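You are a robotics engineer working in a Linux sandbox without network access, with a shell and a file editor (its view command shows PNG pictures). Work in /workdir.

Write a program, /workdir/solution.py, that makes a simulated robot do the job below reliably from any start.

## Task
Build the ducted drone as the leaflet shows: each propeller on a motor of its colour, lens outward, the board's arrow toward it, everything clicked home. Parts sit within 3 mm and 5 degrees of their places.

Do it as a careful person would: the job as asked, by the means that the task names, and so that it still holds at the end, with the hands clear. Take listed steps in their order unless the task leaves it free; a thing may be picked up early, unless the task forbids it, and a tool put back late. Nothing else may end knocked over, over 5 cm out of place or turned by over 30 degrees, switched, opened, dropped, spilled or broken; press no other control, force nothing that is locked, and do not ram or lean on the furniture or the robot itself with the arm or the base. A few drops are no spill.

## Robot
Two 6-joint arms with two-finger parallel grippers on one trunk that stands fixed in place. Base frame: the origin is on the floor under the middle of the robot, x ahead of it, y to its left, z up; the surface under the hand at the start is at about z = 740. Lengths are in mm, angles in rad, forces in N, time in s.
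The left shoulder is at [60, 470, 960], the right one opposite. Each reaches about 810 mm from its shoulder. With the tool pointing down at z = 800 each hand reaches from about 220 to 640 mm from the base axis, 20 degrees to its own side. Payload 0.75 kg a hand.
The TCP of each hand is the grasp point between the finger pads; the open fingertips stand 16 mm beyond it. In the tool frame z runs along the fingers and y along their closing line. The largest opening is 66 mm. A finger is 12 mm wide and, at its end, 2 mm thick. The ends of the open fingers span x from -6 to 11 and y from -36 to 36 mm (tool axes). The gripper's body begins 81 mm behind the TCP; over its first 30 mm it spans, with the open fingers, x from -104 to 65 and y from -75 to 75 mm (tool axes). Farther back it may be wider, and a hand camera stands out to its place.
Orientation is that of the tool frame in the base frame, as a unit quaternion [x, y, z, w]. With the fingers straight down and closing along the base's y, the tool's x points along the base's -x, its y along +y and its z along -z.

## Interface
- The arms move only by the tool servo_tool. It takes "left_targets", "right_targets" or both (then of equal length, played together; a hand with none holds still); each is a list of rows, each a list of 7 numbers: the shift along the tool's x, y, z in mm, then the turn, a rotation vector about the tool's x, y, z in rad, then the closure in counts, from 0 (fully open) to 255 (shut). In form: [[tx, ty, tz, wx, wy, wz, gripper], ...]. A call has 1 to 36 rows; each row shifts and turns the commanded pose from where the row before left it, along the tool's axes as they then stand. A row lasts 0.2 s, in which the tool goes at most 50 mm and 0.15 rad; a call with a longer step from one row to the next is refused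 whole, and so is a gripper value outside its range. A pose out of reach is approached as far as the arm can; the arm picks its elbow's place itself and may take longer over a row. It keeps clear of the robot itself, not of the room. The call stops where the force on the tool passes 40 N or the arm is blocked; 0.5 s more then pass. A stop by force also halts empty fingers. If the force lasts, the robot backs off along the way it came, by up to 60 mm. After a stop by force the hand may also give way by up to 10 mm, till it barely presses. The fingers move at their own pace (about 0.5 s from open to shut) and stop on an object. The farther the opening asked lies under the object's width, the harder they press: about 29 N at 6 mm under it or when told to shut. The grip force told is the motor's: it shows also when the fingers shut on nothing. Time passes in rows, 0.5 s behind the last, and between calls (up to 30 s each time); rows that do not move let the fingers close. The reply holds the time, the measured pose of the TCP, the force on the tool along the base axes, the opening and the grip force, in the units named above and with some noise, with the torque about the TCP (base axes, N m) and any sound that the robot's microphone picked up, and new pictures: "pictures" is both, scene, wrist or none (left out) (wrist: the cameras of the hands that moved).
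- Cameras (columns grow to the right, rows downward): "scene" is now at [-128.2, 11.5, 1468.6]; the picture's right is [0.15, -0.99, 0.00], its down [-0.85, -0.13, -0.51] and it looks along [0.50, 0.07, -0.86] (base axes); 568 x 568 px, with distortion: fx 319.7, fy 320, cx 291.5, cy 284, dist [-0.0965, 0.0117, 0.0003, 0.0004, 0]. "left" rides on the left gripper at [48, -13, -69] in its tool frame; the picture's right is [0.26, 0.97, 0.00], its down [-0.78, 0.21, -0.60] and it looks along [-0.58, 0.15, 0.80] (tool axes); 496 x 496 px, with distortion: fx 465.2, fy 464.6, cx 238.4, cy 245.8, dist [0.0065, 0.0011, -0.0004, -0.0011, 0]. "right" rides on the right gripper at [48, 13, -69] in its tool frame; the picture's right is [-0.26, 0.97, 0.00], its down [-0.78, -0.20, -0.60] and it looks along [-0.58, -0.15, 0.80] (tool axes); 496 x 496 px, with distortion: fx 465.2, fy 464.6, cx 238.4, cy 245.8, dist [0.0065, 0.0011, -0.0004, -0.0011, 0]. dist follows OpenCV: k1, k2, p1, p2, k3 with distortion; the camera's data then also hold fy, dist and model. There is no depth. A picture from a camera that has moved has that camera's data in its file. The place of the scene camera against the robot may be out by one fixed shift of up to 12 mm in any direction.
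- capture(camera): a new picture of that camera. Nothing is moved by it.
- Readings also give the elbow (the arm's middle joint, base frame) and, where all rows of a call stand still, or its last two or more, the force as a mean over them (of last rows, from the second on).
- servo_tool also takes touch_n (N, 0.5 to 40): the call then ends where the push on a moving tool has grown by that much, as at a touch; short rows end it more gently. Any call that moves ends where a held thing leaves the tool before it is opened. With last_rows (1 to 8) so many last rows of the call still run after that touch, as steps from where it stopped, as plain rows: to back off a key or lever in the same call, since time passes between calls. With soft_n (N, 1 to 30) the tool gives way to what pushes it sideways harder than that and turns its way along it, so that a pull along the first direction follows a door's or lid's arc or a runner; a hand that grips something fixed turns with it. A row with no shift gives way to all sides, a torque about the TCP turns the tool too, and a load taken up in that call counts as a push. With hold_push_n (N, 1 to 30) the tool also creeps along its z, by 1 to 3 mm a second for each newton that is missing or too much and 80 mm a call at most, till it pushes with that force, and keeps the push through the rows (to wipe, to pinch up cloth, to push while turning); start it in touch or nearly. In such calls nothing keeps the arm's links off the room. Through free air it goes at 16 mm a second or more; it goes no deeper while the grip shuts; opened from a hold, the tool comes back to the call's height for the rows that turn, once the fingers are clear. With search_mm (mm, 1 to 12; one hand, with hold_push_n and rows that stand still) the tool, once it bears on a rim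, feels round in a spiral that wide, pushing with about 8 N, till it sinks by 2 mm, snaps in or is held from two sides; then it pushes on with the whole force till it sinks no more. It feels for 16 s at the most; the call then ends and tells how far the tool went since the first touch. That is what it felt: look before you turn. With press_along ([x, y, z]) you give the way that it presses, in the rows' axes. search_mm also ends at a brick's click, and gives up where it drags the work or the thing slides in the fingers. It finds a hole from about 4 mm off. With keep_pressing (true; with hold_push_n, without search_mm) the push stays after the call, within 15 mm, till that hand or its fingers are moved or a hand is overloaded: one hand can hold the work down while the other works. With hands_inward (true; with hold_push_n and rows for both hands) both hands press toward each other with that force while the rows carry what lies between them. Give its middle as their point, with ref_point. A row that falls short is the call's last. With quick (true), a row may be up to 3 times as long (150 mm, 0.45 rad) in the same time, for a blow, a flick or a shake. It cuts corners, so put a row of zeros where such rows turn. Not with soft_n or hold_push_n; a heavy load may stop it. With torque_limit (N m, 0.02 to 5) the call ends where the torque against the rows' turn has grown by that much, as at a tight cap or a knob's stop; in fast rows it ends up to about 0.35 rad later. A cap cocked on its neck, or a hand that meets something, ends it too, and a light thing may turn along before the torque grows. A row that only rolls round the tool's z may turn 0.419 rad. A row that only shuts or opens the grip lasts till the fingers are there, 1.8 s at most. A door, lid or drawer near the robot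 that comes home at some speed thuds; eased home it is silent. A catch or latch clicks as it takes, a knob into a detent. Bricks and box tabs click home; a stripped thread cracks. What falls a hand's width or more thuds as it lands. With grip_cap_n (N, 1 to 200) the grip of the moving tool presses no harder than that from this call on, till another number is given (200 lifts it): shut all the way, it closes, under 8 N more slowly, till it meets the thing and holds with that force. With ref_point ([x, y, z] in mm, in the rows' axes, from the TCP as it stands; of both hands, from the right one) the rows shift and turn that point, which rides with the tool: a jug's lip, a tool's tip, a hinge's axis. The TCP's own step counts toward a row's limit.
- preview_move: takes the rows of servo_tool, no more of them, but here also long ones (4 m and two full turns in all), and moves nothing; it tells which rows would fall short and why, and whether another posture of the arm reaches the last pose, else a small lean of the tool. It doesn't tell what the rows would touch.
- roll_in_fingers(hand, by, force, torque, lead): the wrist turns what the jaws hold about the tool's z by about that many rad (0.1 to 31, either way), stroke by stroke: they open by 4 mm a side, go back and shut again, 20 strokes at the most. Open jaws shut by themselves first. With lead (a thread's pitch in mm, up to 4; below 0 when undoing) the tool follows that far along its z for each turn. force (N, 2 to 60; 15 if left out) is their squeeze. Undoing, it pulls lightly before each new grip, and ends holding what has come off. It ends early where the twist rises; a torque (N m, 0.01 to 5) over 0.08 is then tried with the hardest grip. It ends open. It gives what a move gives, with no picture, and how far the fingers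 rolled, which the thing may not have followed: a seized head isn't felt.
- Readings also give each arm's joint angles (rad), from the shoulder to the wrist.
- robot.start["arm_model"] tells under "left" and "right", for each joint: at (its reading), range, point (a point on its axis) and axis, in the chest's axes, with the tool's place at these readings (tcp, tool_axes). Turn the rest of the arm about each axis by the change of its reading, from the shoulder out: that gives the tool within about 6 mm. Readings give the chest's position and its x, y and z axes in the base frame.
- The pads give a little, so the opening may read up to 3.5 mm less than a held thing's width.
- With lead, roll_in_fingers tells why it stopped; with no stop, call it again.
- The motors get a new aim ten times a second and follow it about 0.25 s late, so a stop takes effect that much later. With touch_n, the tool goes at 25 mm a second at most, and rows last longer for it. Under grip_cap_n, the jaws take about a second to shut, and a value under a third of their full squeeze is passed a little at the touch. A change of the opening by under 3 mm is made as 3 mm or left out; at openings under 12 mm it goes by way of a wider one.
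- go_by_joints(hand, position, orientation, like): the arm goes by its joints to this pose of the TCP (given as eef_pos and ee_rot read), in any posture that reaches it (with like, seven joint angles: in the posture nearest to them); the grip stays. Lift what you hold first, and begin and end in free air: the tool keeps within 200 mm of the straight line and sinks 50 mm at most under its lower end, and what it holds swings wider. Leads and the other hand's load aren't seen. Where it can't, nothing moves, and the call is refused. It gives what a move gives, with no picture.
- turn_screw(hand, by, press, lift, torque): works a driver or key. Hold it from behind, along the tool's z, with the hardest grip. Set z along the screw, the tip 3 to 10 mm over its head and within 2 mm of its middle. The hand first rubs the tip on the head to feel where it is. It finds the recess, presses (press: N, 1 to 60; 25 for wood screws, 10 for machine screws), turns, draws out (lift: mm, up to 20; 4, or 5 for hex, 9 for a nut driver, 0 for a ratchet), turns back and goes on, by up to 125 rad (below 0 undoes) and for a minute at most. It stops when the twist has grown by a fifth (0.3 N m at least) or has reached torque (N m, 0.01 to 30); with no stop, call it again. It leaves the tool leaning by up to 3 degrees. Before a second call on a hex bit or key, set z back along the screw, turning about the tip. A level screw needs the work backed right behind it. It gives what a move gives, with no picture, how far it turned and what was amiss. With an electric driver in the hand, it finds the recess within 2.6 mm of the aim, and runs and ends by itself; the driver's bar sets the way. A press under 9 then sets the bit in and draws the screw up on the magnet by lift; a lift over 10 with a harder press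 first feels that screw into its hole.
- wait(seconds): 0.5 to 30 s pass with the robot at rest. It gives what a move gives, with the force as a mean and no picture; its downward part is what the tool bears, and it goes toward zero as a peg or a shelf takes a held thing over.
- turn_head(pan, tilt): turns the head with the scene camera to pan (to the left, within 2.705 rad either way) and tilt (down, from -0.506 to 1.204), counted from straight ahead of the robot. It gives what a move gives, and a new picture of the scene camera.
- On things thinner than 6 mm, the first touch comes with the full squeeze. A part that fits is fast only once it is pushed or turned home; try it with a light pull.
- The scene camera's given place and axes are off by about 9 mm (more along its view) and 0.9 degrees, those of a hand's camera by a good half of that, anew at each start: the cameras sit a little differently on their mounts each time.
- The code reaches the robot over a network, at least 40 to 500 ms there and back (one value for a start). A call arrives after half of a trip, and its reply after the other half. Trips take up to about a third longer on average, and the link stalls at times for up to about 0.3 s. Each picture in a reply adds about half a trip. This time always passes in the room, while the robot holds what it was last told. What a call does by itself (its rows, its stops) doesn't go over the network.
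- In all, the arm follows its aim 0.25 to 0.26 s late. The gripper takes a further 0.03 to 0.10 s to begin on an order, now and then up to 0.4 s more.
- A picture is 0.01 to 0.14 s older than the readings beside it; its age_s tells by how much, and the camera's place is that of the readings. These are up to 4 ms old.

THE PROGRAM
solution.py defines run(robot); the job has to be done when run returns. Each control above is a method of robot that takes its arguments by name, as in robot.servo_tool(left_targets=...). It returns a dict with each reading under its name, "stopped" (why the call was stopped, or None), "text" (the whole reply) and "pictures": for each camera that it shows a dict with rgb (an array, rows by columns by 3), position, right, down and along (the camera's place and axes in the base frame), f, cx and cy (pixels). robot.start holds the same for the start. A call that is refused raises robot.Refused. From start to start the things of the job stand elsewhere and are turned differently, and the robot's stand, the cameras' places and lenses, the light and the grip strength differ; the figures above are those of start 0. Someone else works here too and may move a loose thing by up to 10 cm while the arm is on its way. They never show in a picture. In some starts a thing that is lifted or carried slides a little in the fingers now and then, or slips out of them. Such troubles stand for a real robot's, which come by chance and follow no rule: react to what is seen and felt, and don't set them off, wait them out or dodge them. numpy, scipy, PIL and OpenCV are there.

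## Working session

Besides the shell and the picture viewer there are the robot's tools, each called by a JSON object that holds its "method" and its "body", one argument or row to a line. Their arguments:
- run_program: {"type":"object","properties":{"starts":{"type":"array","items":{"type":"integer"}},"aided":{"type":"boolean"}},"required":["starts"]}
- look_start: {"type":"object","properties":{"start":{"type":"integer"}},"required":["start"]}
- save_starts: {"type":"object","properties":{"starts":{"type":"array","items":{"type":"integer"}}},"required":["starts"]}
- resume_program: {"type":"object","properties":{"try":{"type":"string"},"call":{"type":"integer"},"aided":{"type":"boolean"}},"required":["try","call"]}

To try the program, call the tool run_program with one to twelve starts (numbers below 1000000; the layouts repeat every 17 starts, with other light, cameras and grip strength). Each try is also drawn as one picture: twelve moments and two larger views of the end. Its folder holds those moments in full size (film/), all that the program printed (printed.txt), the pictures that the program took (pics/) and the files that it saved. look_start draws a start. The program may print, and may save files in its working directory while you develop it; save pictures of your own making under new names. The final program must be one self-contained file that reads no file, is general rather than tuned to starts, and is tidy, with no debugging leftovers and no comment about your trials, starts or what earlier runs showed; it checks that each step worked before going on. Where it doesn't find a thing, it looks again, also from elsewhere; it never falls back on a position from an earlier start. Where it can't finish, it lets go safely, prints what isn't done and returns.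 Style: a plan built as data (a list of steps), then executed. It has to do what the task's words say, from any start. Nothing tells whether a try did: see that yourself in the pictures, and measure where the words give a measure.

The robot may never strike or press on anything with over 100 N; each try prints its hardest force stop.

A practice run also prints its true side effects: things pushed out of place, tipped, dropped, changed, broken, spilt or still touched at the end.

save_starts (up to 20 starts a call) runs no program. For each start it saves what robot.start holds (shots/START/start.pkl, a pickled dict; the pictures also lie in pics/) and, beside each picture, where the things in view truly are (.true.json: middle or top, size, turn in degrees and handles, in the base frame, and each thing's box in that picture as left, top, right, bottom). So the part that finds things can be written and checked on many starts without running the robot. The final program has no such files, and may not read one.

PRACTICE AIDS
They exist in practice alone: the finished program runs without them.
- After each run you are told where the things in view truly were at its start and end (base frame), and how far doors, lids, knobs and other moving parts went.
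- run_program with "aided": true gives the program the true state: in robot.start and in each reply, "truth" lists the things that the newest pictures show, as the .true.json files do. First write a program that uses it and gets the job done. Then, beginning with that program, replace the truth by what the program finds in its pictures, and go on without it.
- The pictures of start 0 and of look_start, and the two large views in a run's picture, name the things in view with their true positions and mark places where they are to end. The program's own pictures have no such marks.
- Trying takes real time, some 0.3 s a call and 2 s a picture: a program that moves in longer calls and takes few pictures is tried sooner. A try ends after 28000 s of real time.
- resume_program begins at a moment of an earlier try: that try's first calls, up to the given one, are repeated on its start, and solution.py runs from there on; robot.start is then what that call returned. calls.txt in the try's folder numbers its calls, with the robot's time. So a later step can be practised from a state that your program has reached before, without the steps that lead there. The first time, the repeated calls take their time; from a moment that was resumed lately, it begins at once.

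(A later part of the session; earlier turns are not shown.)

```bash
cd /workdir && cat src/f_choosing.py
```

```text
# ====================================================================== choosing grasps and places
Transfer = namedtuple('Transfer', 'cost arm grasp target')
NO_TRANSFER = Transfer(np.inf, None, None, None)


def room(tip, grasp, gap, points):
    """Roughly how far the nearest of these points is from the hand, leaving out what lies between the pads."""
    x, y, z = apply(inv(tip), points).T
    y, back = np.abs(y), -z
    finger = np.max([x - 5 - 0.2 * back, 0.94 * (-x - 5 - 0.36 * back), 0.91 * (y - gap / 2 - 1.7 - 0.45 * back), 2 * z + 2], axis=0)
    finger = np.where(y < grasp.width / 2 + 2, np.maximum(finger, 58 - back), finger)
    camera = np.max([x - 64, -x - 34, y - 75, 66 - back], axis=0)
    body = np.max([x - 64, -x - 107, y - 75, 97 - back], axis=0)
    return min(finger.min(initial=99), min(camera.min(initial=99), body.min(initial=99)) / 2.5)


@functools.lru_cache
def hand_cloud(gap):
    """Points all over a hand, in its own frame."""
    return join([fingers_shape(gap), box(20, 22, -100, -68, PLAIN).at(44), box(85, 75, -160, -97, PLAIN).at(-22)]).cloud()


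def leaves_room(hold, grasps):
    """Whether the other hand could take a part by one of these grasps while it is held so."""
    hand = apply(hold.tip, hand_cloud(hold.width))
    return any(room(grasp.tip, grasp, grasp.gap, hand) > 2.5 for grasp in grasps)


def crowding(tip, grasp, gap, points):
    """The cost of a hand being close to the table or to these points."""
    table = apply(tip, [(64, 0, -66), (64, 75, -97), (64, -75, -97), (-107, 75, -97), (-107, -75, -97)])[:, 2].min() - TABLE
    free = min(room(tip, grasp, gap, points[np.abs(points - tip[:3, 3]).max(1) < 170]), table / 3)
    return np.inf if free < -4 else 3 * max(4 - free, 0) ** 2 + 300 * (free < -0.5)


def tips_of(grasps):
    return np.array([grasp.tip for grasp in grasps])


def effort(arm, poses, grasps):
    """The cost of each grasp of a part at each of these poses, for the arm alone. A thin wall that curves toward the
    hand's camera is seen edge on, which tells little of where the part is."""
    tips = np.array(poses)[:, None] @ tips_of(grasps)
    edge_on = [grasp.width < 5 and grasp.aside * arm.mount[1, 3] > 200 for grasp in grasps]
    costs = arm.strain(tips) + 0.3 * arm.strain(raised(tips, 60)) + 30 * np.array(edge_on)
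    return np.where(tips[..., 2, 2] > -0.7, np.inf, costs)


def grasp_costs(grasps):
    return np.array([grasp.cost for grasp in grasps])


def release_gap(grasp):
    return min(grasp.width + 11, 66)


class Chooser:
    """Chooses grasps, hands and places from what the world knows."""

    def __init__(self, world):
        self.world = world

    def obstacles(self, *but):
        return np.vstack([apply(thing.pose, thing.cloud) for thing in self.world.known(*but) if thing.holder is None])

    def transfer(self, thing, grasps, targets, extra=0.0, without=None):
        """The best empty hand, grasp and target for taking a thing from where it is to one of these poses."""
        points, best, arms = self.obstacles(thing, without), NO_TRANSFER, self.world.empty_arms()
        if not (len(arms) and len(grasps) and len(targets)):
            return best
        here = np.vstack([points, apply(thing.pose, thing.cloud)]) if thing.kind is CHASSIS else points
        costs = np.array([effort(arm, [thing.pose], grasps) + effort(arm, targets, grasps) for arm in arms])
        costs += grasp_costs(grasps) + np.reshape(extra, (-1, 1)) + [8 * thing.tried.count(grasp) for grasp in grasps]
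        at_pick = {}
        for a, t, g in np.transpose(np.unravel_index(np.argsort(costs, axis=None)[:3000], costs.shape)):
            cost, grasp = costs[a, t, g], grasps[g]
            if cost >= best.cost:
                break
            if g not in at_pick:
                at_pick[g] = crowding(thing.pose @ grasp.tip, grasp, grasp.gap, here)
            if cost + at_pick[g] < best.cost:
                cost += at_pick[g] + crowding(targets[t] @ grasp.tip, grasp, release_gap(grasp), points)
                if cost < best.cost:
                    best = Transfer(cost, arms[a], grasp, targets[t])
        return best

    def placing(self, thing, targets, extra=0.0):
        """The best of these poses for the hand that holds a thing to take it to."""
        arm, points = thing.holder, self.obstacles(thing)
        grasp = Grasp(inv(thing.local), arm.grasp.width, release_gap(arm.grasp), 0)
        costs, best = effort(arm, targets, [grasp])[:, 0] + extra, NO_TRANSFER
        for i in np.argsort(costs)[:60]:
            if costs[i] < best.cost:
                cost = costs[i] + crowding(targets[i] @ grasp.tip, grasp, grasp.gap, points)
                best = min(best, Transfer(cost, arm, grasp, targets[i]), key=lambda transfer: transfer.cost)
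        return best

    def meeting(self, thing, giver, taker, seats):
        """Where in the air one hand should hold out a part, and by which grasp the other takes it on to a seat."""
        held, grasps = inv(thing.local), thing.kind.grasps
        hand = apply(held, hand_cloud(giver.gap))
        clash = np.array([room(grasp.tip, grasp, grasp.gap, hand) for grasp in grasps])
        clash = np.where(clash < 1.5, np.inf, np.clip(12 - clash, 0, None) * 2) + grasp_costs(grasps)
        clash += effort(taker, seats, grasps).min(0)
        grasps, clash = [grasps[i] for i in np.argsort(clash)[:60]], np.sort(clash)[:60]
        poses = np.array([pose(rz(np.radians(toward)) @ ry(np.radians(tilt)) @ rz(np.radians(roll)), (x, y, TABLE + 130))
                          for x, y in itertools.product((260, 330), (-70, 0, 70)) for toward in range(0, 360, 20)
                          for tilt in (30, 45, 60, 75, 90) for roll in ROUND])
        giving = giver.strain(poses @ held) + giver.strain(poses @ held @ flat(z=-50)) + 100 * np.clip((poses @ held)[:, 2, 2], 0, None)
        poses, giving = poses[np.argsort(giving)[:3000]], np.sort(giving)[:3000]
        tips = poses[:, None] @ tips_of(grasps)
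        costs = giving[:, None] + taker.strain(tips) + taker.strain(tips @ flat(z=-65)) + clash
        costs += 8 * (np.abs(tips[..., 2, 2] + 0.75) + np.abs((poses @ held)[:, 2, 2:3] + 0.75))
        p, g = np.unravel_index(np.argmin(costs), costs.shape)
        return Transfer(costs[p, g], taker, grasps[g], poses[p]) if np.isfinite(costs[p, g]) else NO_TRANSFER

    def clear_height(self, load, start, goal):
        """How high the fingertips must be for a load to pass over everything between two poses."""
        points, a, b = self.obstacles(load), start[:2, 3], goal[:2, 3]
        along = np.clip((points[:, :2] - a) @ (b - a) / (length(b - a) ** 2 + 1e-6), 0, 1)
        near = np.linalg.norm(points[:, :2] - a - along[:, None] * (b - a), axis=1) < 2 * load.kind.radius + 30
        hang = max(tip[2, 3] - apply(tip @ load.local, load.cloud)[:, 2].min() for tip in (start, goal))
        return points[near, 2].max(initial=TABLE + 33) + 22 + max(hang, 0)

    def free_map(self, things):
        """For each cell of the plan view, the distance to the nearest of these things or to the table's edge."""
        taken = GRID[..., 0] < self.world.edge[0] * GRID[..., 1] + self.world.edge[1] - 12
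        for thing in things:
            points = thing.cloud[thing.cloud[:, 2] > 6] if thing in self.world.trays else thing.cloud
            taken[cells(apply(thing.pose, points))] = True
        return ndimage.distance_transform_edt(~taken) * CELL

    def rest_places(self, thing, avoid=()):
        """Poses in which a thing could be put down clear of everything, and the cost of each."""
        world, kind = self.world, thing.kind
        free = self.free_map(world.known(thing))
        for point in avoid:
            free = np.minimum(free, np.linalg.norm(GRID - point[:2], axis=2) - 45)
        far = max(apply(tray.pose, tray.cloud)[:, 0].max() for tray in world.trays)
        spots, free = GRID[::8, ::8].reshape(-1, 2), free[::8, ::8].ravel() - kind.radius
        costs = np.linalg.norm(spots - thing.middle[:2], axis=1) / 30 + np.clip(30 - free, 0, None)
        costs += np.min([np.abs(np.linalg.norm(spots - arm.shoulder[:2], axis=1) - 440) for arm in world.arms], axis=0) / 10
        costs[(free < 6) | (spots[:, 0] > far) | (spots[:, 0] < world.edge[1] + kind.radius + 25)] = np.inf
        up = -thing.local[2, :3] if thing.holder else thing.pose[2, :3]
        rolls = kind is ANTENNA and abs(up[2]) < 0.7
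        ups = np.array([sign * rest[2] for rest in kind.rests for sign in (1, -1)])
        level = pose(righting(up * (1, 1, 0) if rolls else ups[np.argmax(ups @ up)]))
        level[:3, 3] = -apply(level, kind.middle) * (1, 1, 0) - apply(level, kind.mesh.points)[:, 2].min() * UP
        chosen = [i for i in np.argsort(costs)[:60] if costs[i] < np.inf]
        poses = [flat(*spots[i], world.floor(np.r_[spots[i], TABLE]), yaw) @ level for i in chosen for yaw in range(0, 360, 30)]
        return poses, np.repeat(costs[chosen], 12)

    def taking(self, thing, seats, without=None):
        """The best way to take a part: toward its seats if it stands upright, else just up into the air."""
        kind = thing.kind
        if thing.pose[2, 2] > 0.7:
            return self.transfer(thing, kind.grasps, seats, without=without)
        holds = [hold for hold in kind.holds if (thing.pose @ hold.tip)[2, 2] < -0.7 and leaves_room(hold, kind.grasps)]
        return self.transfer(thing, holds, [raised(thing.pose, 60)], without=without)

    def clearing(self, thing, avoid):
        """The best way to put a thing down away from these points."""
        return self.transfer(thing, thing.kind.holds, *self.rest_places(thing, avoid))

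    def detour(self, thing, seats):
        """The best way to put a thing down where a hand can take it on to one of its seats."""
        poses, costs = self.rest_places(thing)
        grasps = thing.kind.grasps
        if not poses or thing.pose[2, 2] < 0.7:
            return self.transfer(thing, thing.kind.holds, poses, costs + 40)
        onward = [(effort(arm, poses, grasps) + effort(arm, seats, grasps).min(0) + grasp_costs(grasps)).min(1)
                  for arm in self.world.arms]
        return self.transfer(thing, thing.kind.holds, poses, costs + np.min(onward, axis=0))

    def preparation(self, thing, seats):
        """What to move first, and how, so that a part is easier to take: the part itself or a neighbour."""
        options = [(thing, self.detour(thing, seats))]
        for other in self.world.known(thing, self.world.chassis, *self.world.trays):
            if length(other.middle - thing.middle) < other.kind.radius + thing.kind.radius + 70:
                cost = self.taking(thing, seats, without=other).cost
                if cost < 60:
                    away = self.clearing(other, [thing.middle])
                    options.append((other, away._replace(cost=away.cost + cost)))
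        return min(options, key=lambda option: option[1].cost)

    def awkwardness(self, poses):
        """How hard the drone would be to build with the chassis at each of these poses."""
        right, left = self.world.arms

        def stretch(arm, point):
            out = np.linalg.norm((poses @ np.r_[point, 0, 1])[:, :2] - arm.shoulder[:2], axis=1)
            return np.clip(out - 560, 0, None) / 20 + np.clip(out - 640, 0, None) ** 2 / 100

        cost = stretch(left, (TAIL, 0)) * 2 + sum(stretch(right, motor) + 0.7 * stretch(left, motor) for motor in MOTORS)
        for kind, seat in (BOARD, flat(z=DECK)), (CAMERA, flat(NOSE, z=DECK)), (CANOPY, flat(z=DECK)), (BATTERY, flat(z=POCKET)):
            cost += np.minimum((effort(right, poses @ seat, kind.grasps) + grasp_costs(kind.grasps)).min(1), 80)
        return cost

    def workplace(self):
        """Where to slide the chassis: the transfer, how much easier it makes the work, and what lies in the way."""
        world, chassis = self.world, self.world.chassis
        (x, y), yaw = chassis.middle[:2], heading(chassis.pose[:3, 0])
        goals = np.array(list(itertools.product(np.arange(280, 480, 10), np.arange(-150, 150, 10), yaw + np.arange(-45, 46, 15))))
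        loose = world.known(chassis, *world.trays)
        steps = np.linspace(0, 1, 15)[:, None, None] * (goals - (x, y, yaw)) + (x, y, yaw)
        turned = np.exp(1j * np.radians(steps[..., 2:])) * np.array([a + 1j * b for a, b in [*MOTORS, (35, 0), (-35, 0)]])
        discs = np.stack([steps[..., :1] + turned.real, steps[..., 1:2] + turned.imag], -1)

        def clearance(things):
            free = self.free_map(things)[cells(discs)].min(2) - 43
            return np.minimum(free[-1], (free + np.maximum(8 - free[0], 0) * np.linspace(1, 0, 15)[:, None]).min(0))

        free, blocked = clearance(world.trays), [(thing, clearance([thing]) < 5) for thing in loose if length(thing.middle - chassis.middle) < 400]
        usable = np.nonzero(free > 5)[0]
        poses = np.array([flat(a, b, TABLE, turn) for a, b, turn in goals[usable]] + [chassis.pose])
        costs = self.awkwardness(poses)
        extra = (np.clip(18 - free, 0, None) * 0.6 + np.abs(goals[:, 2] - yaw) / 15 + sum(15 * hit for _, hit in blocked))[usable]
        best = np.argsort(costs[:-1] + extra)[:40]
        if not len(best):
            return NO_TRANSFER, 0.0, [], []
        transfer = self.transfer(chassis, CHASSIS.grasps, poses[best], 2 * (costs[best] + extra[best]))
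        if transfer.arm is None:
            return transfer, 0.0, [], []
        i = best[np.argmin(np.abs(poses[best] - transfer.target).sum((1, 2)))]
        swept = discs[:, usable[i]].reshape(-1, 2)
        note('workplace', describe(transfer.target), transfer.arm.side, 'cost %.0f from %.0f free %.0f' % (costs[i], costs[-1], free[usable[i]]))  # dev
        return transfer, costs[-1] - costs[i], [thing for thing, hit in blocked if hit[usable[i]]], swept

    def viewpoint(self, arm, point, distance):
        """A pose in which the hand's camera has a point in the middle of its picture, or None."""
        offset = arm.mount[:3, 3] + distance * arm.mount[:3, 2]
        leans, tips = [], []
        for yaw, lean in itertools.product(range(0, 360, 15), (-12, 0, 12, 24)):
            tip = pointing_down(point, yaw, lean) @ flat(*-offset)
            leans.append(abs(lean + 6) / 3)
            tips.append(raised(tip, max(TABLE + 85 - tip[2, 3], 0)))
        costs = arm.strain(np.array(tips)) + leans + 3 * np.abs(arm.solve(np.array(tips))[:, 5])
        return tips[np.nanargmin(costs)] if np.isfinite(costs).any() else None


def cells(points):
    """The indices in the plan view of these points."""
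    index = np.clip(np.round((points[..., :2] - GRID[0, 0]) / CELL).astype(int), 0, np.array(GRID.shape[:2]) - 1)
    return index[..., 0], index[..., 1]
```

```bash
cd /workdir && cat src/g_skills.py
```

```text
# ====================================================================== skills
Seat = namedtuple('Seat', 'pose entry turns clicks')


class Hands:
    """What the two hands can do: look, take, hand over, put down and press in."""

    def __init__(self, robot):
        self.world = World(robot)
        self.chooser = Chooser(self.world)

    def other(self, arm):
        return self.world.left if arm is self.world.right else self.world.right

    # ---- getting about
    @staticmethod
    def home(arm):
        return pointing_down((290, np.copysign(500, arm.shoulder[1]), 990), 0, 0)

    @staticmethod
    def above(arm, tip, height):
        """The pose straight over this one, as near to a height as the arm can take it; none if it is that high."""
        for rise in np.arange(height - tip[2, 3], 5, -10):
            if arm.allows(arm.solve(raised(tip, rise))):
                return [raised(tip, rise)]
        return []

    def park(self, arm):
        if length((arm.tip - self.home(arm))[:3, 3]) > 60:
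            arm.move(*self.above(arm, arm.tip, TABLE + 130), self.home(arm))

    def travel(self, arm, goal, alone=True):
        """Go to a pose over everything on the way, and take a picture there. A load is carried low and slowly."""
        if alone:
            self.park(self.other(arm))
        if arm.astray:
            note('ASTRAY', arm.side)  # dev
            arm.move(*self.above(arm, arm.tip, TABLE + 90) or [arm.tip], speed=15)
            arm.jump(arm.tip)
        start, load, way = arm.tip, self.world.held(arm), []
        if (np.abs(twist(goal @ inv(start), start[:3, 3])) > (0.2, 0.2, 0.2, 20, 20, 500)).any():
            height = self.chooser.clear_height(load, start, goal) if load else TABLE + 115
            way = self.above(arm, start, height) + self.above(arm, goal, height)
        arm.move(*way, goal, speed=28 if load else 40, still=1, look=True)

    # ---- looking
    def overview(self, pan=0.0):
        for arm in self.world.arms:
            self.park(arm)
        self.world.head.look(pan, 0.95)

    def view(self, point, distance=190):
        """Turn the camera of the nearer empty hand on a point, and check what is known against its picture."""
        world = self.world
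        for arm in sorted(world.empty_arms(), key=lambda arm: length(point - arm.shoulder)):
            tip = self.chooser.viewpoint(arm, point, distance)
            if tip is not None:
                arm.ask_gap(66)
                self.travel(arm, tip)
                world.track(arm, arm.fingers, ())
                for thing in world.known():
                    if thing.holder is None and arm.sees(thing.middle, -thing.kind.radius):
                        world.track(arm, thing, ())
                return arm
        return None

    def found_by(self, eye, thing, near):
        return eye is not None and self.world.search(eye, thing, self.world.spots(eye, thing, near)[:3])

    def found_from_overview(self, thing):
        """Find a big thing in the scene picture, or a small one by a hand's camera where its colour shows there."""
        world = self.world
        if thing.kind.radius > 40 < thing.kind.blob or thing is world.chassis:
            if self.found_by(world.head, thing, thing.last):
                return True
        for spot in world.spots(world.head, thing, thing.last):
            if any(arm.sees(spot, 90) and self.found_by(arm, thing, spot) for arm in world.arms):
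                return True
            if self.found_by(self.view(spot), thing, spot):
                return True
        return False

    def locate(self, thing):
        """Find a thing whose place is not known: in the newest pictures, from the head, then all over the table."""
        if thing.guess is not None or any(arm.picture.fresh and self.found_by(arm, thing, thing.last) for arm in self.world.arms):
            return
        for pan in 0.0, np.copysign(0.5, thing.last[1]):
            self.overview(pan)
            if self.found_from_overview(thing):
                return
        points = [np.array([x, y, TABLE]) for x in (300, 460, 620) for y in range(-480, 481, 160)]
        for point in [thing.last] + sorted(points, key=lambda point: length(point - thing.last))[:10]:
            if self.found_by(self.view(point, 230), thing, point):
                return
        thing.upset = True
        raise Setback(f'the {thing.name} is nowhere to be seen')

    def see(self, arm, *things):
        """Refine the poses of things from the arm's newest picture; a loose one that does not show is lost."""
        for thing in things:
            if self.world.track(arm, thing) is False:
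                if thing.holder is None:
                    thing.lose()
                raise Setback(f'the {thing.name} is not where it was')

    def align(self, arm, goal, point, slack, things, rounds=3):
        """Correct and look till the hand is at goal(), which follows what is seen."""
        for _ in range(rounds):
            if np.abs(twist(goal() @ inv(arm.tip), point()) / np.diag(slack) ** 0.5).max() < 1:
                return
            arm.trim(goal, point(), slack)
            arm.look()
            self.see(arm, *things)
            note('  align', twist(goal() @ inv(arm.tip), point()) * DEG)  # dev

    # ---- taking and putting down
    def grip(self, arm, thing, grasp):
        """Bring the open fingers round a thing, from above or, if the other hand holds it, head on, and shut them."""
        def tip(distance=0.0):
            goal = thing.pose @ grasp.tip
            return goal @ flat(z=-distance) if thing.holder else raised(goal, distance)

        def check():
            self.see(arm, thing)
            if thing.kind is not CHASSIS and self.world.tell_turn(arm, thing):
                raise Setback(f'the {thing.name} lies another way round')

        thing.tried.append(grasp)
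        arm.ask_gap(66)
        self.travel(arm, tip(65), alone=thing.holder is None)
        self.world.track(arm, arm.fingers, ())
        check()
        arm.move(tip(28), speed=15, still=1, look=True)
        check()
        thing.upset = True
        arm.ask_gap(grasp.gap)
        arm.trim(lambda: tip(28), tip(28)[:3, 3], spread(3, (2, 2, 5)))
        arm.move(tip(2), speed=7, still=1, look=True)
        self.see(arm, thing)
        self.align(arm, tip, lambda: tip()[:3, 3], spread(2.5, 1.5), [thing], 2)
        arm.set_gap(0, look=grasp.skew > 0)
        note('grip', thing.name, 'gap', arm.gap, 'off', twist(inv(tip()) @ arm.tip, np.zeros(3)) * DEG)  # dev
        if not grasp.fits(arm.gap):
            if thing.holder is None:
                thing.lose()
            raise Setback(f'the fingers did not close on the {thing.name} as they should')
        if grasp.skew:
            self.world.allow_move(thing, grasp.skew / 2, 3)
            self.world.track(arm, thing)

    @staticmethod
    def own(arm, thing, grasp):
        """From now on the thing goes with this hand, whose fingers have centred it."""
        aside = (inv(arm.tip) @ thing.pose @ grasp.tip)[1, 3]
        thing.put(arm.tip @ flat(y=-aside) @ inv(arm.tip) @ thing.pose, spread((2, 2, 3), (1, 0.5, 1)), arm)
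        arm.grasp = grasp

    def pick(self, arm, thing, grasp):
        self.grip(arm, thing, grasp)
        self.own(arm, thing, grasp)
        arm.move(raised(arm.tip, 14), speed=5)
        arm.move(raised(arm.tip, 30), speed=15, still=1, look=True)
        self.see(arm, thing)

    def let_go(self, arm, gap=None):
        """Stop pressing, open the fingers a little and rise."""
        thing = self.world.held(arm)
        arm.relax()
        if thing:
            thing.put(thing.pose, spread(2, 2))
        gap, arm.grasp = gap or release_gap(arm.grasp), None
        arm.set_gap(gap)
        arm.move(*self.above(arm, arm.tip, arm.tip[2, 3] + 30) or [arm.tip], speed=10, still=1, look=True)

    def put_down(self, arm, thing, target):
        self.travel(arm, raised(target, 25) @ inv(thing.local))
        self.world.track(arm, thing)
        arm.move(raised(target, -2) @ inv(thing.local), speed=5, trust=0, still=1)
        self.let_go(arm)
        self.see(arm, thing)

    def carry(self, thing, transfer):
        if transfer.arm is None:
            raise Setback(f'no hand can move the {thing.name}')
        self.pick(transfer.arm, thing, transfer.grasp)
        self.put_down(transfer.arm, thing, transfer.target)

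    def set_aside(self, arm):
        """Put down what a hand holds, wherever there is room."""
        thing = self.world.held(arm)
        target = self.chooser.placing(thing, *self.chooser.rest_places(thing)).target
        if target is None:
            raise Setback(f'there is no place to put the {thing.name} down')
        self.put_down(arm, thing, target)

    def hand_over(self, thing, seats):
        """Pass a part to the other hand, which takes it by one of its proper grasps."""
        giver, taker = thing.holder, self.other(thing.holder)
        cost, _, grasp, meeting = self.chooser.meeting(thing, giver, taker, seats)
        if grasp is None:
            self.set_aside(giver)
            raise Setback(f'the hands cannot pass the {thing.name} on')
        note('meeting', cost, describe(meeting))  # dev
        self.travel(giver, meeting @ inv(thing.local))
        self.see(giver, thing)
        self.grip(taker, thing, grasp)
        gap, giver.grasp = release_gap(giver.grasp) + 6, None
        self.own(taker, thing, grasp)
        giver.set_gap(gap)
        giver.move(giver.tip @ flat(z=-50), speed=10)
        self.park(giver)
        taker.look()
        self.see(taker, thing)

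    def slide(self, transfer):
        """Take the chassis by a motor and slide it over the table."""
        arm, grasp, chassis = transfer.arm, transfer.grasp, self.world.chassis
        self.grip(arm, chassis, grasp)
        start, goal = raised(arm.tip, 3), transfer.target @ grasp.tip
        try:
            arm.move(start, raised(goal, start[2, 3] - goal[2, 3]), speed=14, still=1)
        finally:
            end = arm.tip @ inv(grasp.tip)
            chassis.put(flat(*end[:2, 3], TABLE, heading(end[:3, 0])), spread((0.1, 0.1, 8), (5, 5, 0.3)))
        self.let_go(arm, grasp.gap)
        self.see(arm, chassis)

    # ---- fitting
    def misfit(self, thing, seat):
        """How a part is turned and shifted from a seat of the chassis, in the seat's axes."""
        return twist(inv(self.world.chassis.pose @ seat.pose) @ thing.pose, np.zeros(3))

    def clicked(self, thing):
        return thing.clicks is not None and self.world.clicks > thing.clicks

    def insert(self, arm, thing, seat):
        """Get a held part into its seat. Distance is what the camera tells worst, so later tries aim nearer and farther."""
        chassis = self.world.chassis
        self.travel(arm, chassis.pose @ raised(seat.pose, seat.entry + 28) @ inv(thing.local))
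        self.see(arm, thing, chassis)
        sight = (thing.middle - arm.camera[:3, 3]) @ chassis.pose[:3, :2]
        for shift in 0, 0, 1.7, -1.7, 3.4, -3.4:
            if self.lower(arm, thing, seat._replace(pose=flat(*shift * sight / length(sight)) @ seat.pose)):
                return
            arm.move(raised(arm.tip, seat.entry + 9 - self.misfit(thing, seat)[5]), speed=5)
        self.set_aside(arm)
        raise Setback(f'the {thing.name} does not go into its seat')

    def lower(self, arm, thing, seat):
        """Line a held part up just over its seat and lower it, with a firmer push if it sticks. True if it has entered."""
        world, chassis = self.world, self.world.chassis

        def tip(height):
            return chassis.pose @ raised(seat.pose, height) @ inv(thing.local)

        def poised():
            height = np.clip(self.misfit(thing, seat)[5] - seat.entry, 1.5, 8)
            return arm.tip_at(arm.swung(arm.reading_for(tip(seat.entry)), height))

        def look(touching):
            if touching:
                world.allow_move(chassis, 0.3, 0.5)
                arm.allow_flex()
            self.see(arm, thing, chassis)
            note('  went to', 0.0 if touching else seat.entry + 8.0, self.misfit(thing, seat) * DEG, arm.force)  # dev
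            return self.misfit(thing, seat)

        arm.move(poised(), speed=7, still=1, look=True)
        look(False)
        self.align(arm, poised, lambda: thing.pose[:3, 3], spread(1.2, (0.65, 0.65, 1.2)), [thing, chassis])
        drop = self.misfit(thing, seat)[5] - seat.entry + 3
        arm.follow([arm.swung(arm.q, -drop * share) for share in (0.3, 0.6, 0.8, 1)], trust=0, still=1, look=True)
        off = look(True)
        for force in 0, 0, 12, 18:
            at_mouth = off[5] > seat.entry - 2
            if at_mouth and length(off[3:5]) > (1.5 if force else 2.2):
                break
            if at_mouth and force:
                arm.press(thing.middle, force, still=1, look=True)
            else:
                arm.move(tip(off[5] - 5 if at_mouth else -1), speed=3, trust=0, still=1, look=True)
            before, off = off, look(True)
            depth = seat.entry - off[5]
            entered = depth > 1.5 and length(off[3:5]) < min(0.7 * depth, 3)
            if self.clicked(thing) or (entered and (off[5] < 2.5 or before[5] - off[5] < 1)):
                return True
        return False

    def press(self, arm, point, forces):
        """Press harder and harder till a click is heard."""
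        clicks = arm.clicks
        for force in forces:
            if arm.clicks == clicks and length(arm.force) < 33 and not arm.stopped:
                arm.press(point, force, still=1)
                note('  pressed', force, arm.tip[:3, 3], arm.force, arm.gap)  # dev

    def push_home(self, thing):
        """Press a part that lies in its seat with the empty fingers."""
        _, arm, push, _ = self.chooser.transfer(thing, thing.kind.pushes, [thing.pose])
        if arm is None:
            raise Setback(f'no hand can press on the {thing.name}')

        def tip(height):
            return raised(thing.pose @ push.tip, height)

        arm.ask_gap(66)
        self.travel(arm, tip(45))
        self.see(arm, self.world.chassis, thing)
        arm.ask_gap(push.gap)
        arm.move(tip(16), speed=8, still=1)
        arm.trim(lambda: tip(16), tip(16)[:3, 3], spread(2.5, (1.3, 1.3, 5)))
        arm.move(tip(-2), speed=4, trust=0, still=1)
        self.press(arm, arm.tip[:3, 3], (11, 17, 23, 29))
        self.let_go(arm, np.clip(push.gap, 20, 58))
        self.world.allow_move(thing, 0.5, 1)
        self.world.allow_move(self.world.chassis, 0.5, 1)
```

```bash
cd /workdir && cat src/h_job.py devtail.py m_full.py nv.sh ed.py bench.py
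```

```text
# ====================================================================== the job
class Builder(Hands):
    """The steps of the job. Each can be begun again after a setback."""

    def survey(self):
        world = self.world
        for arm in world.arms:
            world.track(arm, arm.fingers, ())
            arm.jump(self.home(arm))
        self.overview()
        world.measure_edge()
        for thing in sorted(world.things.values(), key=lambda thing: -thing.kind.radius * (thing.kind.blob > 40 or thing is world.chassis)):
            if thing.guess is None:
                tray = world.trays[thing.kind is DUCT]
                if thing is not world.chassis and tray.guess is not None and thing not in world.trays:
                    thing.last = tray.middle
                self.found_from_overview(thing)
        world.orient_tray()
        self.locate(world.chassis)

    def place_chassis(self):
        chassis = self.world.chassis
        self.locate(chassis)
        transfer, gain, blockers, swept = self.chooser.workplace()
        if gain > 15:
            for thing in blockers:
                self.carry(thing, self.chooser.clearing(thing, swept))
            self.slide(transfer)
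        chassis.last = chassis.middle

    def seats(self, seat):
        return self.world.chassis.pose @ np.array([seat.pose @ flat(degrees=turn) for turn in seat.turns])

    def fetch(self, thing, seat):
        """Get a part into a hand, after moving it or a neighbour to a better place if need be."""
        taking = self.chooser.taking(thing, self.seats(seat))
        note('taking', thing.name, taking.cost, taking.arm and taking.arm.side)  # dev
        if taking.cost > 60:
            first, move = self.chooser.preparation(thing, self.seats(seat))
            note('  prepare', first.name, move.cost, move.arm and describe(move.target))  # dev
            if move.cost < taking.cost:
                self.carry(first, move)
                taking = self.chooser.taking(thing, self.seats(seat))
        if taking.arm is None:
            self.view(thing.middle, 150)
            thing.lose()
            raise Setback(f'no hand can take the {thing.name}')
        self.pick(taking.arm, thing, taking.grasp)

    def nearest(self, thing, seat):
        """The seat, turned the way that the part lies."""
        now = heading((inv(self.world.chassis.pose) @ thing.pose)[:3, 0])
        turn = now if len(seat.turns) > 2 else min(seat.turns, key=lambda turn: abs((turn - now + 180) % 360 - 180))
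        return seat._replace(pose=seat.pose @ flat(degrees=turn))

    def lies_in(self, thing, seat, height):
        """Whether a part lies in its seat, at most so high over its place."""
        off = self.misfit(thing, self.nearest(thing, seat))
        return thing.holder is None and length(off[3:5]) < 3 and off[5] < height and length(off[:3]) < np.radians(1.5 + 1.2 * height)

    def fit(self, name, seat):
        world = self.world
        thing, chassis = world.things[name], world.chassis
        for arm in world.arms:
            if world.held(arm) not in (None, thing):
                self.set_aside(arm)
        if chassis.guess is None or length((chassis.middle - chassis.last)[:2]) > 25:
            self.place_chassis()
        self.locate(thing)
        lies_in = self.lies_in(thing, seat, 6)
        if thing.clicks is None or not lies_in:
            thing.clicks = world.clicks
        if not lies_in:
            if thing.holder is None:
                self.fetch(thing, seat)
            if thing.holder.grasp not in thing.kind.grasps:
                self.hand_over(thing, self.seats(seat))
            arm = thing.holder
            target = self.chooser.placing(thing, self.seats(seat)).target
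            if target is None:
                self.set_aside(arm)
                raise Setback(f'the hand cannot take the {name} to its seat as it holds it')
            self.insert(arm, thing, seat._replace(pose=inv(chassis.pose) @ target))
            if not self.clicked(thing):
                self.press(arm, thing.middle, (11, 17, 23) if seat.clicks and thing.kind is not DUCT else (7,))
            self.let_go(arm)
        if seat.clicks and not self.clicked(thing):
            self.push_home(thing)
        self.check(thing, seat)
        if seat.clicks and not self.clicked(thing):
            raise Setback(f'the {name} did not click')
        world.mount(thing, self.nearest(thing, seat).pose)

    def check(self, thing, seat):
        """See that a part is in its seat, in the picture taken on letting go or else in a better one."""
        world, height = self.world, 3.5 if seat.clicks else 2
        for arm in world.arms:
            if (arm.sees(thing.middle, 40) and world.track(arm, world.chassis) and world.track(arm, thing)
                    and self.lies_in(thing, seat, height)):
                note('  checked', self.misfit(thing, self.nearest(thing, seat)) * DEG)  # dev
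                return
        world.allow_move(thing, 1, 1)
        self.see(self.view(thing.middle, 150), world.chassis, thing)
        note('  checked again', self.misfit(thing, self.nearest(thing, seat)) * DEG)  # dev
        if not self.lies_in(thing, seat, height):
            raise Setback(f'the {thing.name} is not in its seat')

    def recover(self):
        """After a setback: find out what the hands still hold, and lift them clear."""
        for arm in self.world.arms:
            arm.look()
            thing = self.world.held(arm)
            if thing and not arm.grasp.fits(arm.gap):
                thing.lose()
                thing.fell = True
                thing = arm.grasp = None
            if thing and self.clicked(thing):
                self.let_go(arm)
            if thing is None and arm.closure == 255:
                arm.relax()
                arm.set_gap(min(arm.gap + 12, 66))
            arm.move(*self.above(arm, arm.tip, TABLE + 70) or [arm.tip], speed=8, still=1, look=True)

    def clear_hands(self):
        """Put down what the hands still hold and take them away from the work."""
        for arm in self.world.arms:
            if self.world.held(arm):
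                self.set_aside(arm)
            self.park(arm)

    def attempt(self, title, action, arguments):
        """Carry out a step, beginning it again after each setback. True if it is done."""
        note('STEP', title, 'time %.0f' % (CALLS[-1][2]['time'] if CALLS else 0))  # dev
        for number in range(ATTEMPTS):
            try:
                if number:
                    self.recover()
                action(self, *arguments)
                return True
            except Exception as trouble:
                note('SETBACK', trouble, '' if isinstance(trouble, Setback) else traceback.format_exc())  # dev
                print(len(CALLS), end=' ')  # dev
                print(f'Setback on the way to {title}: {trouble}')
        return False


ATTEMPTS = 8
PLAN = [('look over the table', Builder.survey, ()),
        ('slide the chassis within easy reach', Builder.place_chassis, ()),
        ('fit the flight board', Builder.fit, ('flight board', Seat(flat(z=DECK), 11, (0,), False))),
        ('fit the nose camera', Builder.fit, ('nose camera', Seat(flat(NOSE, z=DECK), 5.2, (0,), True))),
        ('fit the canopy', Builder.fit, ('canopy', Seat(flat(z=DECK), 11, ENDS, True))),
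        ('fit the antenna', Builder.fit, ('antenna', Seat(flat(TAIL, z=DECK), 9, ROUND, True)))]
PLAN += [(f'fit {name}', Builder.fit, (name, Seat(flat(*motor, BELL_TOP), 7, ROUND, True)))
         for name, motor in zip(('pink propeller 1', 'green propeller 1', 'green propeller 2', 'pink propeller 2'), MOTORS)]
PLAN += [(f'fit duct {n}', Builder.fit, (f'duct {n}', Seat(flat(*motor, DECK), 20, ROUND, True))) for n, motor in enumerate(MOTORS, 1)]
PLAN += [('fit the battery', Builder.fit, ('battery', Seat(flat(z=POCKET), 7.2, ENDS, True)))]




def run(robot):
    builder, steps = Builder(robot), list(PLAN)
    OPT['b'] = builder  # dev
    while steps and builder.attempt(*steps[0]):
        steps.pop(0)
    builder.attempt('clear the hands', Builder.clear_hands, ())
    print('Not done: ' + '; '.join(title for title, _, _ in steps) if steps else 'The drone is built.')
# ---------------------------------------------------------------- development only
import pickle, time, sys, traceback, base64, zlib
np.set_printoptions(precision=2, suppress=True, linewidth=200)
DEG = np.array([57.3, 57.3, 57.3, 1, 1, 1]); DEBUG = {}; NOTES = []; DRAW = []; CALLS = []; OPT = dict(draw=False, echo=False, base=0)
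def note(*a):
    s = '%3d ' % (len(CALLS) + OPT['base']) + ' '.join(('%.2f' % x if isinstance(x, float) else str(x)) for x in a); NOTES.append(s)
    if OPT['echo']: print(s)
def describe(T):
    return '(%.1f %.1f %.1f) yaw %.1f tilt %.1f' % (*T[:3, 3], heading(T[:3, 0] if abs(T[2, 2]) > 0.7 else T[:3, 2]), np.degrees(np.arccos(np.clip(T[2, 2], -1, 1))))
def report(eye, tag, *more):
    t, r = DEBUG['thing'], DEBUG['result']
    note('  ', tag, getattr(eye, 'side', 'head'), t.name, 'share %.2f hits %d odd %.1f blur %.0f/%d' % (r.share, r.hits, DEBUG['odd'], DEBUG.pop('blur', 0), DEBUG.pop('trials', 0)), DEBUG['res'] * (57.3, 57.3, 57.3, 1, 1, 1), describe(eye.camera @ r.pose), *more)
    if OPT['draw'] and 'outline' in DEBUG: DRAW.append((len(CALLS) + OPT['base'], t.name, tag, DEBUG['outline'], DEBUG['offset'], r.share))
class Logged:
    def __init__(s, robot): s.robot, s.start, s.Refused = robot, robot.start, robot.Refused
    def __getattr__(s, name):
        def call(**kw):
            try: rep = getattr(s.robot, name)(**kw)
            except s.Refused as e:
                note('REFUSED', name, str(e)[:200]); CALLS.append((name, kw, str(e))); raise
            d = dict(rep); d['pictures'] = {n: {k: v for k, v in p.items() if k != 'rgb'} for n, p in rep.get('pictures', {}).items()}
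            CALLS.append((name, kw, d))
            odd = [l for l in rep['text'].splitlines() if not l.startswith(('time', 'left', 'right', 'chest', 'head', 'stops so far', 'truth', 'taken'))]
            if odd: note('TEXT', ' | '.join(odd)[:300])
            return rep
        return call
def save_log(robot):
    if type(robot).__name__ == 'Replay': return
    open('notes.txt', 'w').write('\n'.join(NOTES) + '\n')
    pickle.dump(dict(start=robot.start, calls=CALLS), open('log.pkl', 'wb'))
_run = run
def run(robot):
    if STEPS != ['']: PLAN[:] = [s for s in PLAN if any(k in s[0] for k in STEPS)]
    try: _run(Logged(robot))
    except Exception: traceback.print_exc()
    save_log(robot)
#!/bin/bash
# nv.sh run from to: short notes
grep -v "option\|turn \|trim\| align \|found" runs/$1/notes.txt | awk -v a=${2:-0} -v b=${3:-9999} '$1>=a && $1<=b' | grep -v "track.*share \(0.[56789]\|1.0\)" | sed 's/\[ */[/g; s/  */ /g' | cut -c1-${4:-150}
def sub(p,a,b):
    p='/workdir/src/'+p; s=open(p).read(); assert s.count(a)==1,(p,a,s.count(a)); open(p,'w').write(s.replace(a,b))
def cut(p,a,b,new):
    p='/workdir/src/'+p; s=open(p).read(); i=s.index(a); j=s.index(b,i+1) if b else len(s); open(p,'w').write(s[:i]+new+s[j:])
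"""bench.py key upset runs...: searches for things anew in recorded hand pictures."""
import replay,pickle,sys,time,numpy as np,glob,collections
S=replay.module()
class Eye:
    def __init__(s,w,pic,cam): s.picture,s.cam,s.beliefs,s.side=pic,cam,w.beliefs,'eye'; w.beliefs.reset('eye',S.spread(0.3,1)); pic.fresh=True
    def allow_flex(s): pass
    @property
    def camera(s): return s.cam@S.nudge(s.beliefs['eye'])
    def camera_slopes(s,p): c=s.camera; return [('eye',S.lever(c[:3,:3],c[:3,3],p))]
def scene(R,sn):
    w=S.World(R); w.edge=sn['edge']
    for a in w.arms:
        tip,gap,fp=sn['arms'][a.side]; a.fingers.put(fp,S.spread(.1,.1)); a.fingers.mesh=S.fingers_shape(gap)
    for n,(T,h,seat,tried) in sn['things'].items():
        t=w.things[n]; t.put(T,S.spread(.5,.5))
        if seat is not None: w.mount(t,seat)
    return w,Eye(w,S.Picture(R.reply(sn['call']-1)['pictures'][sn['side']],sn['white']),sn['camera'])
def wrong(t,T):
    D=S.inv(T)@t.pose; d=S.length(t.middle-S.apply(T,t.kind.middle)); up=np.degrees(np.arccos(np.clip(D[2,2],-1,1))); per=t.kind.period
    yaw=0 if per==0 or t.kind is S.ANTENNA else abs((S.heading(D[:3,0])+per/2)%per-per/2)
    return '' if d<7 and up<20 and yaw<15 else 'd %.0f up %.0f yaw %.0f'%(d,up,yaw)
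if __name__=='__main__':
    keys,upset=sys.argv[1].split(','),int(sys.argv[2]); tot=collections.defaultdict(collections.Counter)
    for name in sys.argv[3:] or [f[6:-4] for f in sorted(glob.glob('snaps/*.pkl'))]:
        R=replay.Replay(name); snaps=pickle.load(open('snaps/%s.pkl'%name,'rb'))
        for n in S.World(R).things:
            if not any(k in n for k in keys) or 'tray' in n: continue
            c=[]
            for sn in snaps:
                if n in sn['things'] and not any(v[1] for v in sn['things'].values()) and sn['things'][n][2] is None:
                    p=S.apply(S.inv(sn['camera']),S.apply(sn['things'][n][0],(0,0,5)))
                    if 110<S.length(p)<330 and abs(p[0]/p[2])<0.33 and abs(p[1]/p[2])<0.42 and p[2]>0: c.append(sn)
            for sn in c[::max(1,-(-len(c)//4))]:
                w,eye=scene(R,sn); t=w.things[n]; T=t.pose; near=t.middle
                if np.count_nonzero(S.Outline(t.mesh.moved(S.inv(eye.camera)@T),w.scenery(eye,t),3.5).sign)<0.75*np.count_nonzero(S.Outline(t.mesh.moved(S.inv(eye.camera)@T),S.Layer(eye.picture,[]),3.5).sign)*(0.5 if n=='canopy' else 1): continue
                t.guess=None; t.upset=bool(upset); t0=time.time()
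                ok=w.search(eye,t,w.spots(eye,t,near)[:3]); bad=wrong(t,T) if ok else 'missed'; k=n.rstrip(' 1234')
                tot[k]['ok' if not bad else 'missed' if not ok else 'WRONG']+=1; tot[k]['sec']+=round(time.time()-t0,1)
                if bad: print(name,sn['call'],n,bad,'dist %.0f'%S.length(near-eye.camera[:3,3]),flush=True)
    for k,v in tot.items(): print(k,dict(v))
```

```bash
cd /workdir && cat t14.py | head -40; grep -h "meeting" runs/01[46]_*/notes.txt | head -30
```

```text
from plan_test import *
w=world(0); c=S.Chooser(w); C=c.workplace()[0].target; w.chassis.put(C,S.spread(1,1))
for n,seats in (('pink propeller 1',[S.flat(47,64,19.7,d) for d in S.ROUND]),('duct 1',[S.flat(47,64,7,d) for d in S.ROUND]),('battery',[S.flat(0,0,26,d) for d in (0,180)]),('canopy',[S.flat(0,0,7,d) for d in (0,180)]),('flight board',[S.flat(z=7)]),('nose camera',[S.flat(57,0,7)])):
    t=w.things[n]; old=t.pose; seats=C@np.array(seats)
    for k,rest in enumerate(list(t.kind.rests)+([r@S.rx(np.pi) for r in t.kind.rests] if t.kind.over is not None else [])):
        if rest[2,2]>0.9: continue
        o=[]
        for yaw in 0,90,180,270:
            t0=time.time(); T=S.flat(500,20,0,yaw)@S.pose(rest); T[2,3]=740-S.apply(T,t.mesh.points)[:,2].min(); t.put(T,S.spread(1,1))
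            tr=c.taking(t,seats)
            if not tr.arm: o.append('none'); continue
            giver=tr.arm; taker=w.left if giver is w.right else w.right
            t.put(giver.tip@S.inv(tr.grasp.tip),S.spread(1,1),giver); giver.gap=tr.grasp.width; giver.grasp=tr.grasp
            m=c.meeting(t,giver,taker,seats); o.append('%s w%.0f take %.0f meet %.0f %.1fs'%(giver.side[0],tr.grasp.width,tr.cost,m.cost,time.time()-t0))
        print(n,np.round(rest[2]),' | '.join(o))
    t.put(old,S.spread(1,1))
 86 meeting 4.95 (330.0 70.0 870.0) yaw 60.0 tilt 60.0
 86 meeting 4.42 (330.0 70.0 870.0) yaw 60.0 tilt 60.0
 97 meeting 3.27 (330.0 -70.0 870.0) yaw 100.8 tilt 45.0
 87 meeting 4.14 (330.0 70.0 870.0) yaw 80.0 tilt 60.0
 99 meeting 14.48 (330.0 70.0 870.0) yaw 32.2 tilt 45.0
 92 meeting 10.28 (330.0 -70.0 870.0) yaw 129.1 tilt 30.0
 82 meeting 5.68 (330.0 70.0 870.0) yaw 80.0 tilt 60.0
121 meeting 5.38 (330.0 -70.0 870.0) yaw 85.3 tilt 45.0
 95 meeting 7.08 (330.0 70.0 870.0) yaw 80.0 tilt 60.0
 89 meeting 14.22 (330.0 70.0 870.0) yaw -107.8 tilt 45.0
357 meeting 22.66 (330.0 70.0 870.0) yaw 119.3 tilt 45.0
 99 meeting 4.85 (330.0 70.0 870.0) yaw 40.0 tilt 75.0
106 meeting 10.35 (330.0 -70.0 870.0) yaw 113.7 tilt 30.0
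 85 meeting 4.67 (330.0 70.0 870.0) yaw 60.0 tilt 60.0
 90 meeting 5.82 (260.0 -70.0 870.0) yaw 120.0 tilt 30.0
 77 meeting 6.53 (330.0 -70.0 870.0) yaw 120.8 tilt 45.0
 94 meeting 4.68 (330.0 70.0 870.0) yaw 80.0 tilt 60.0
```

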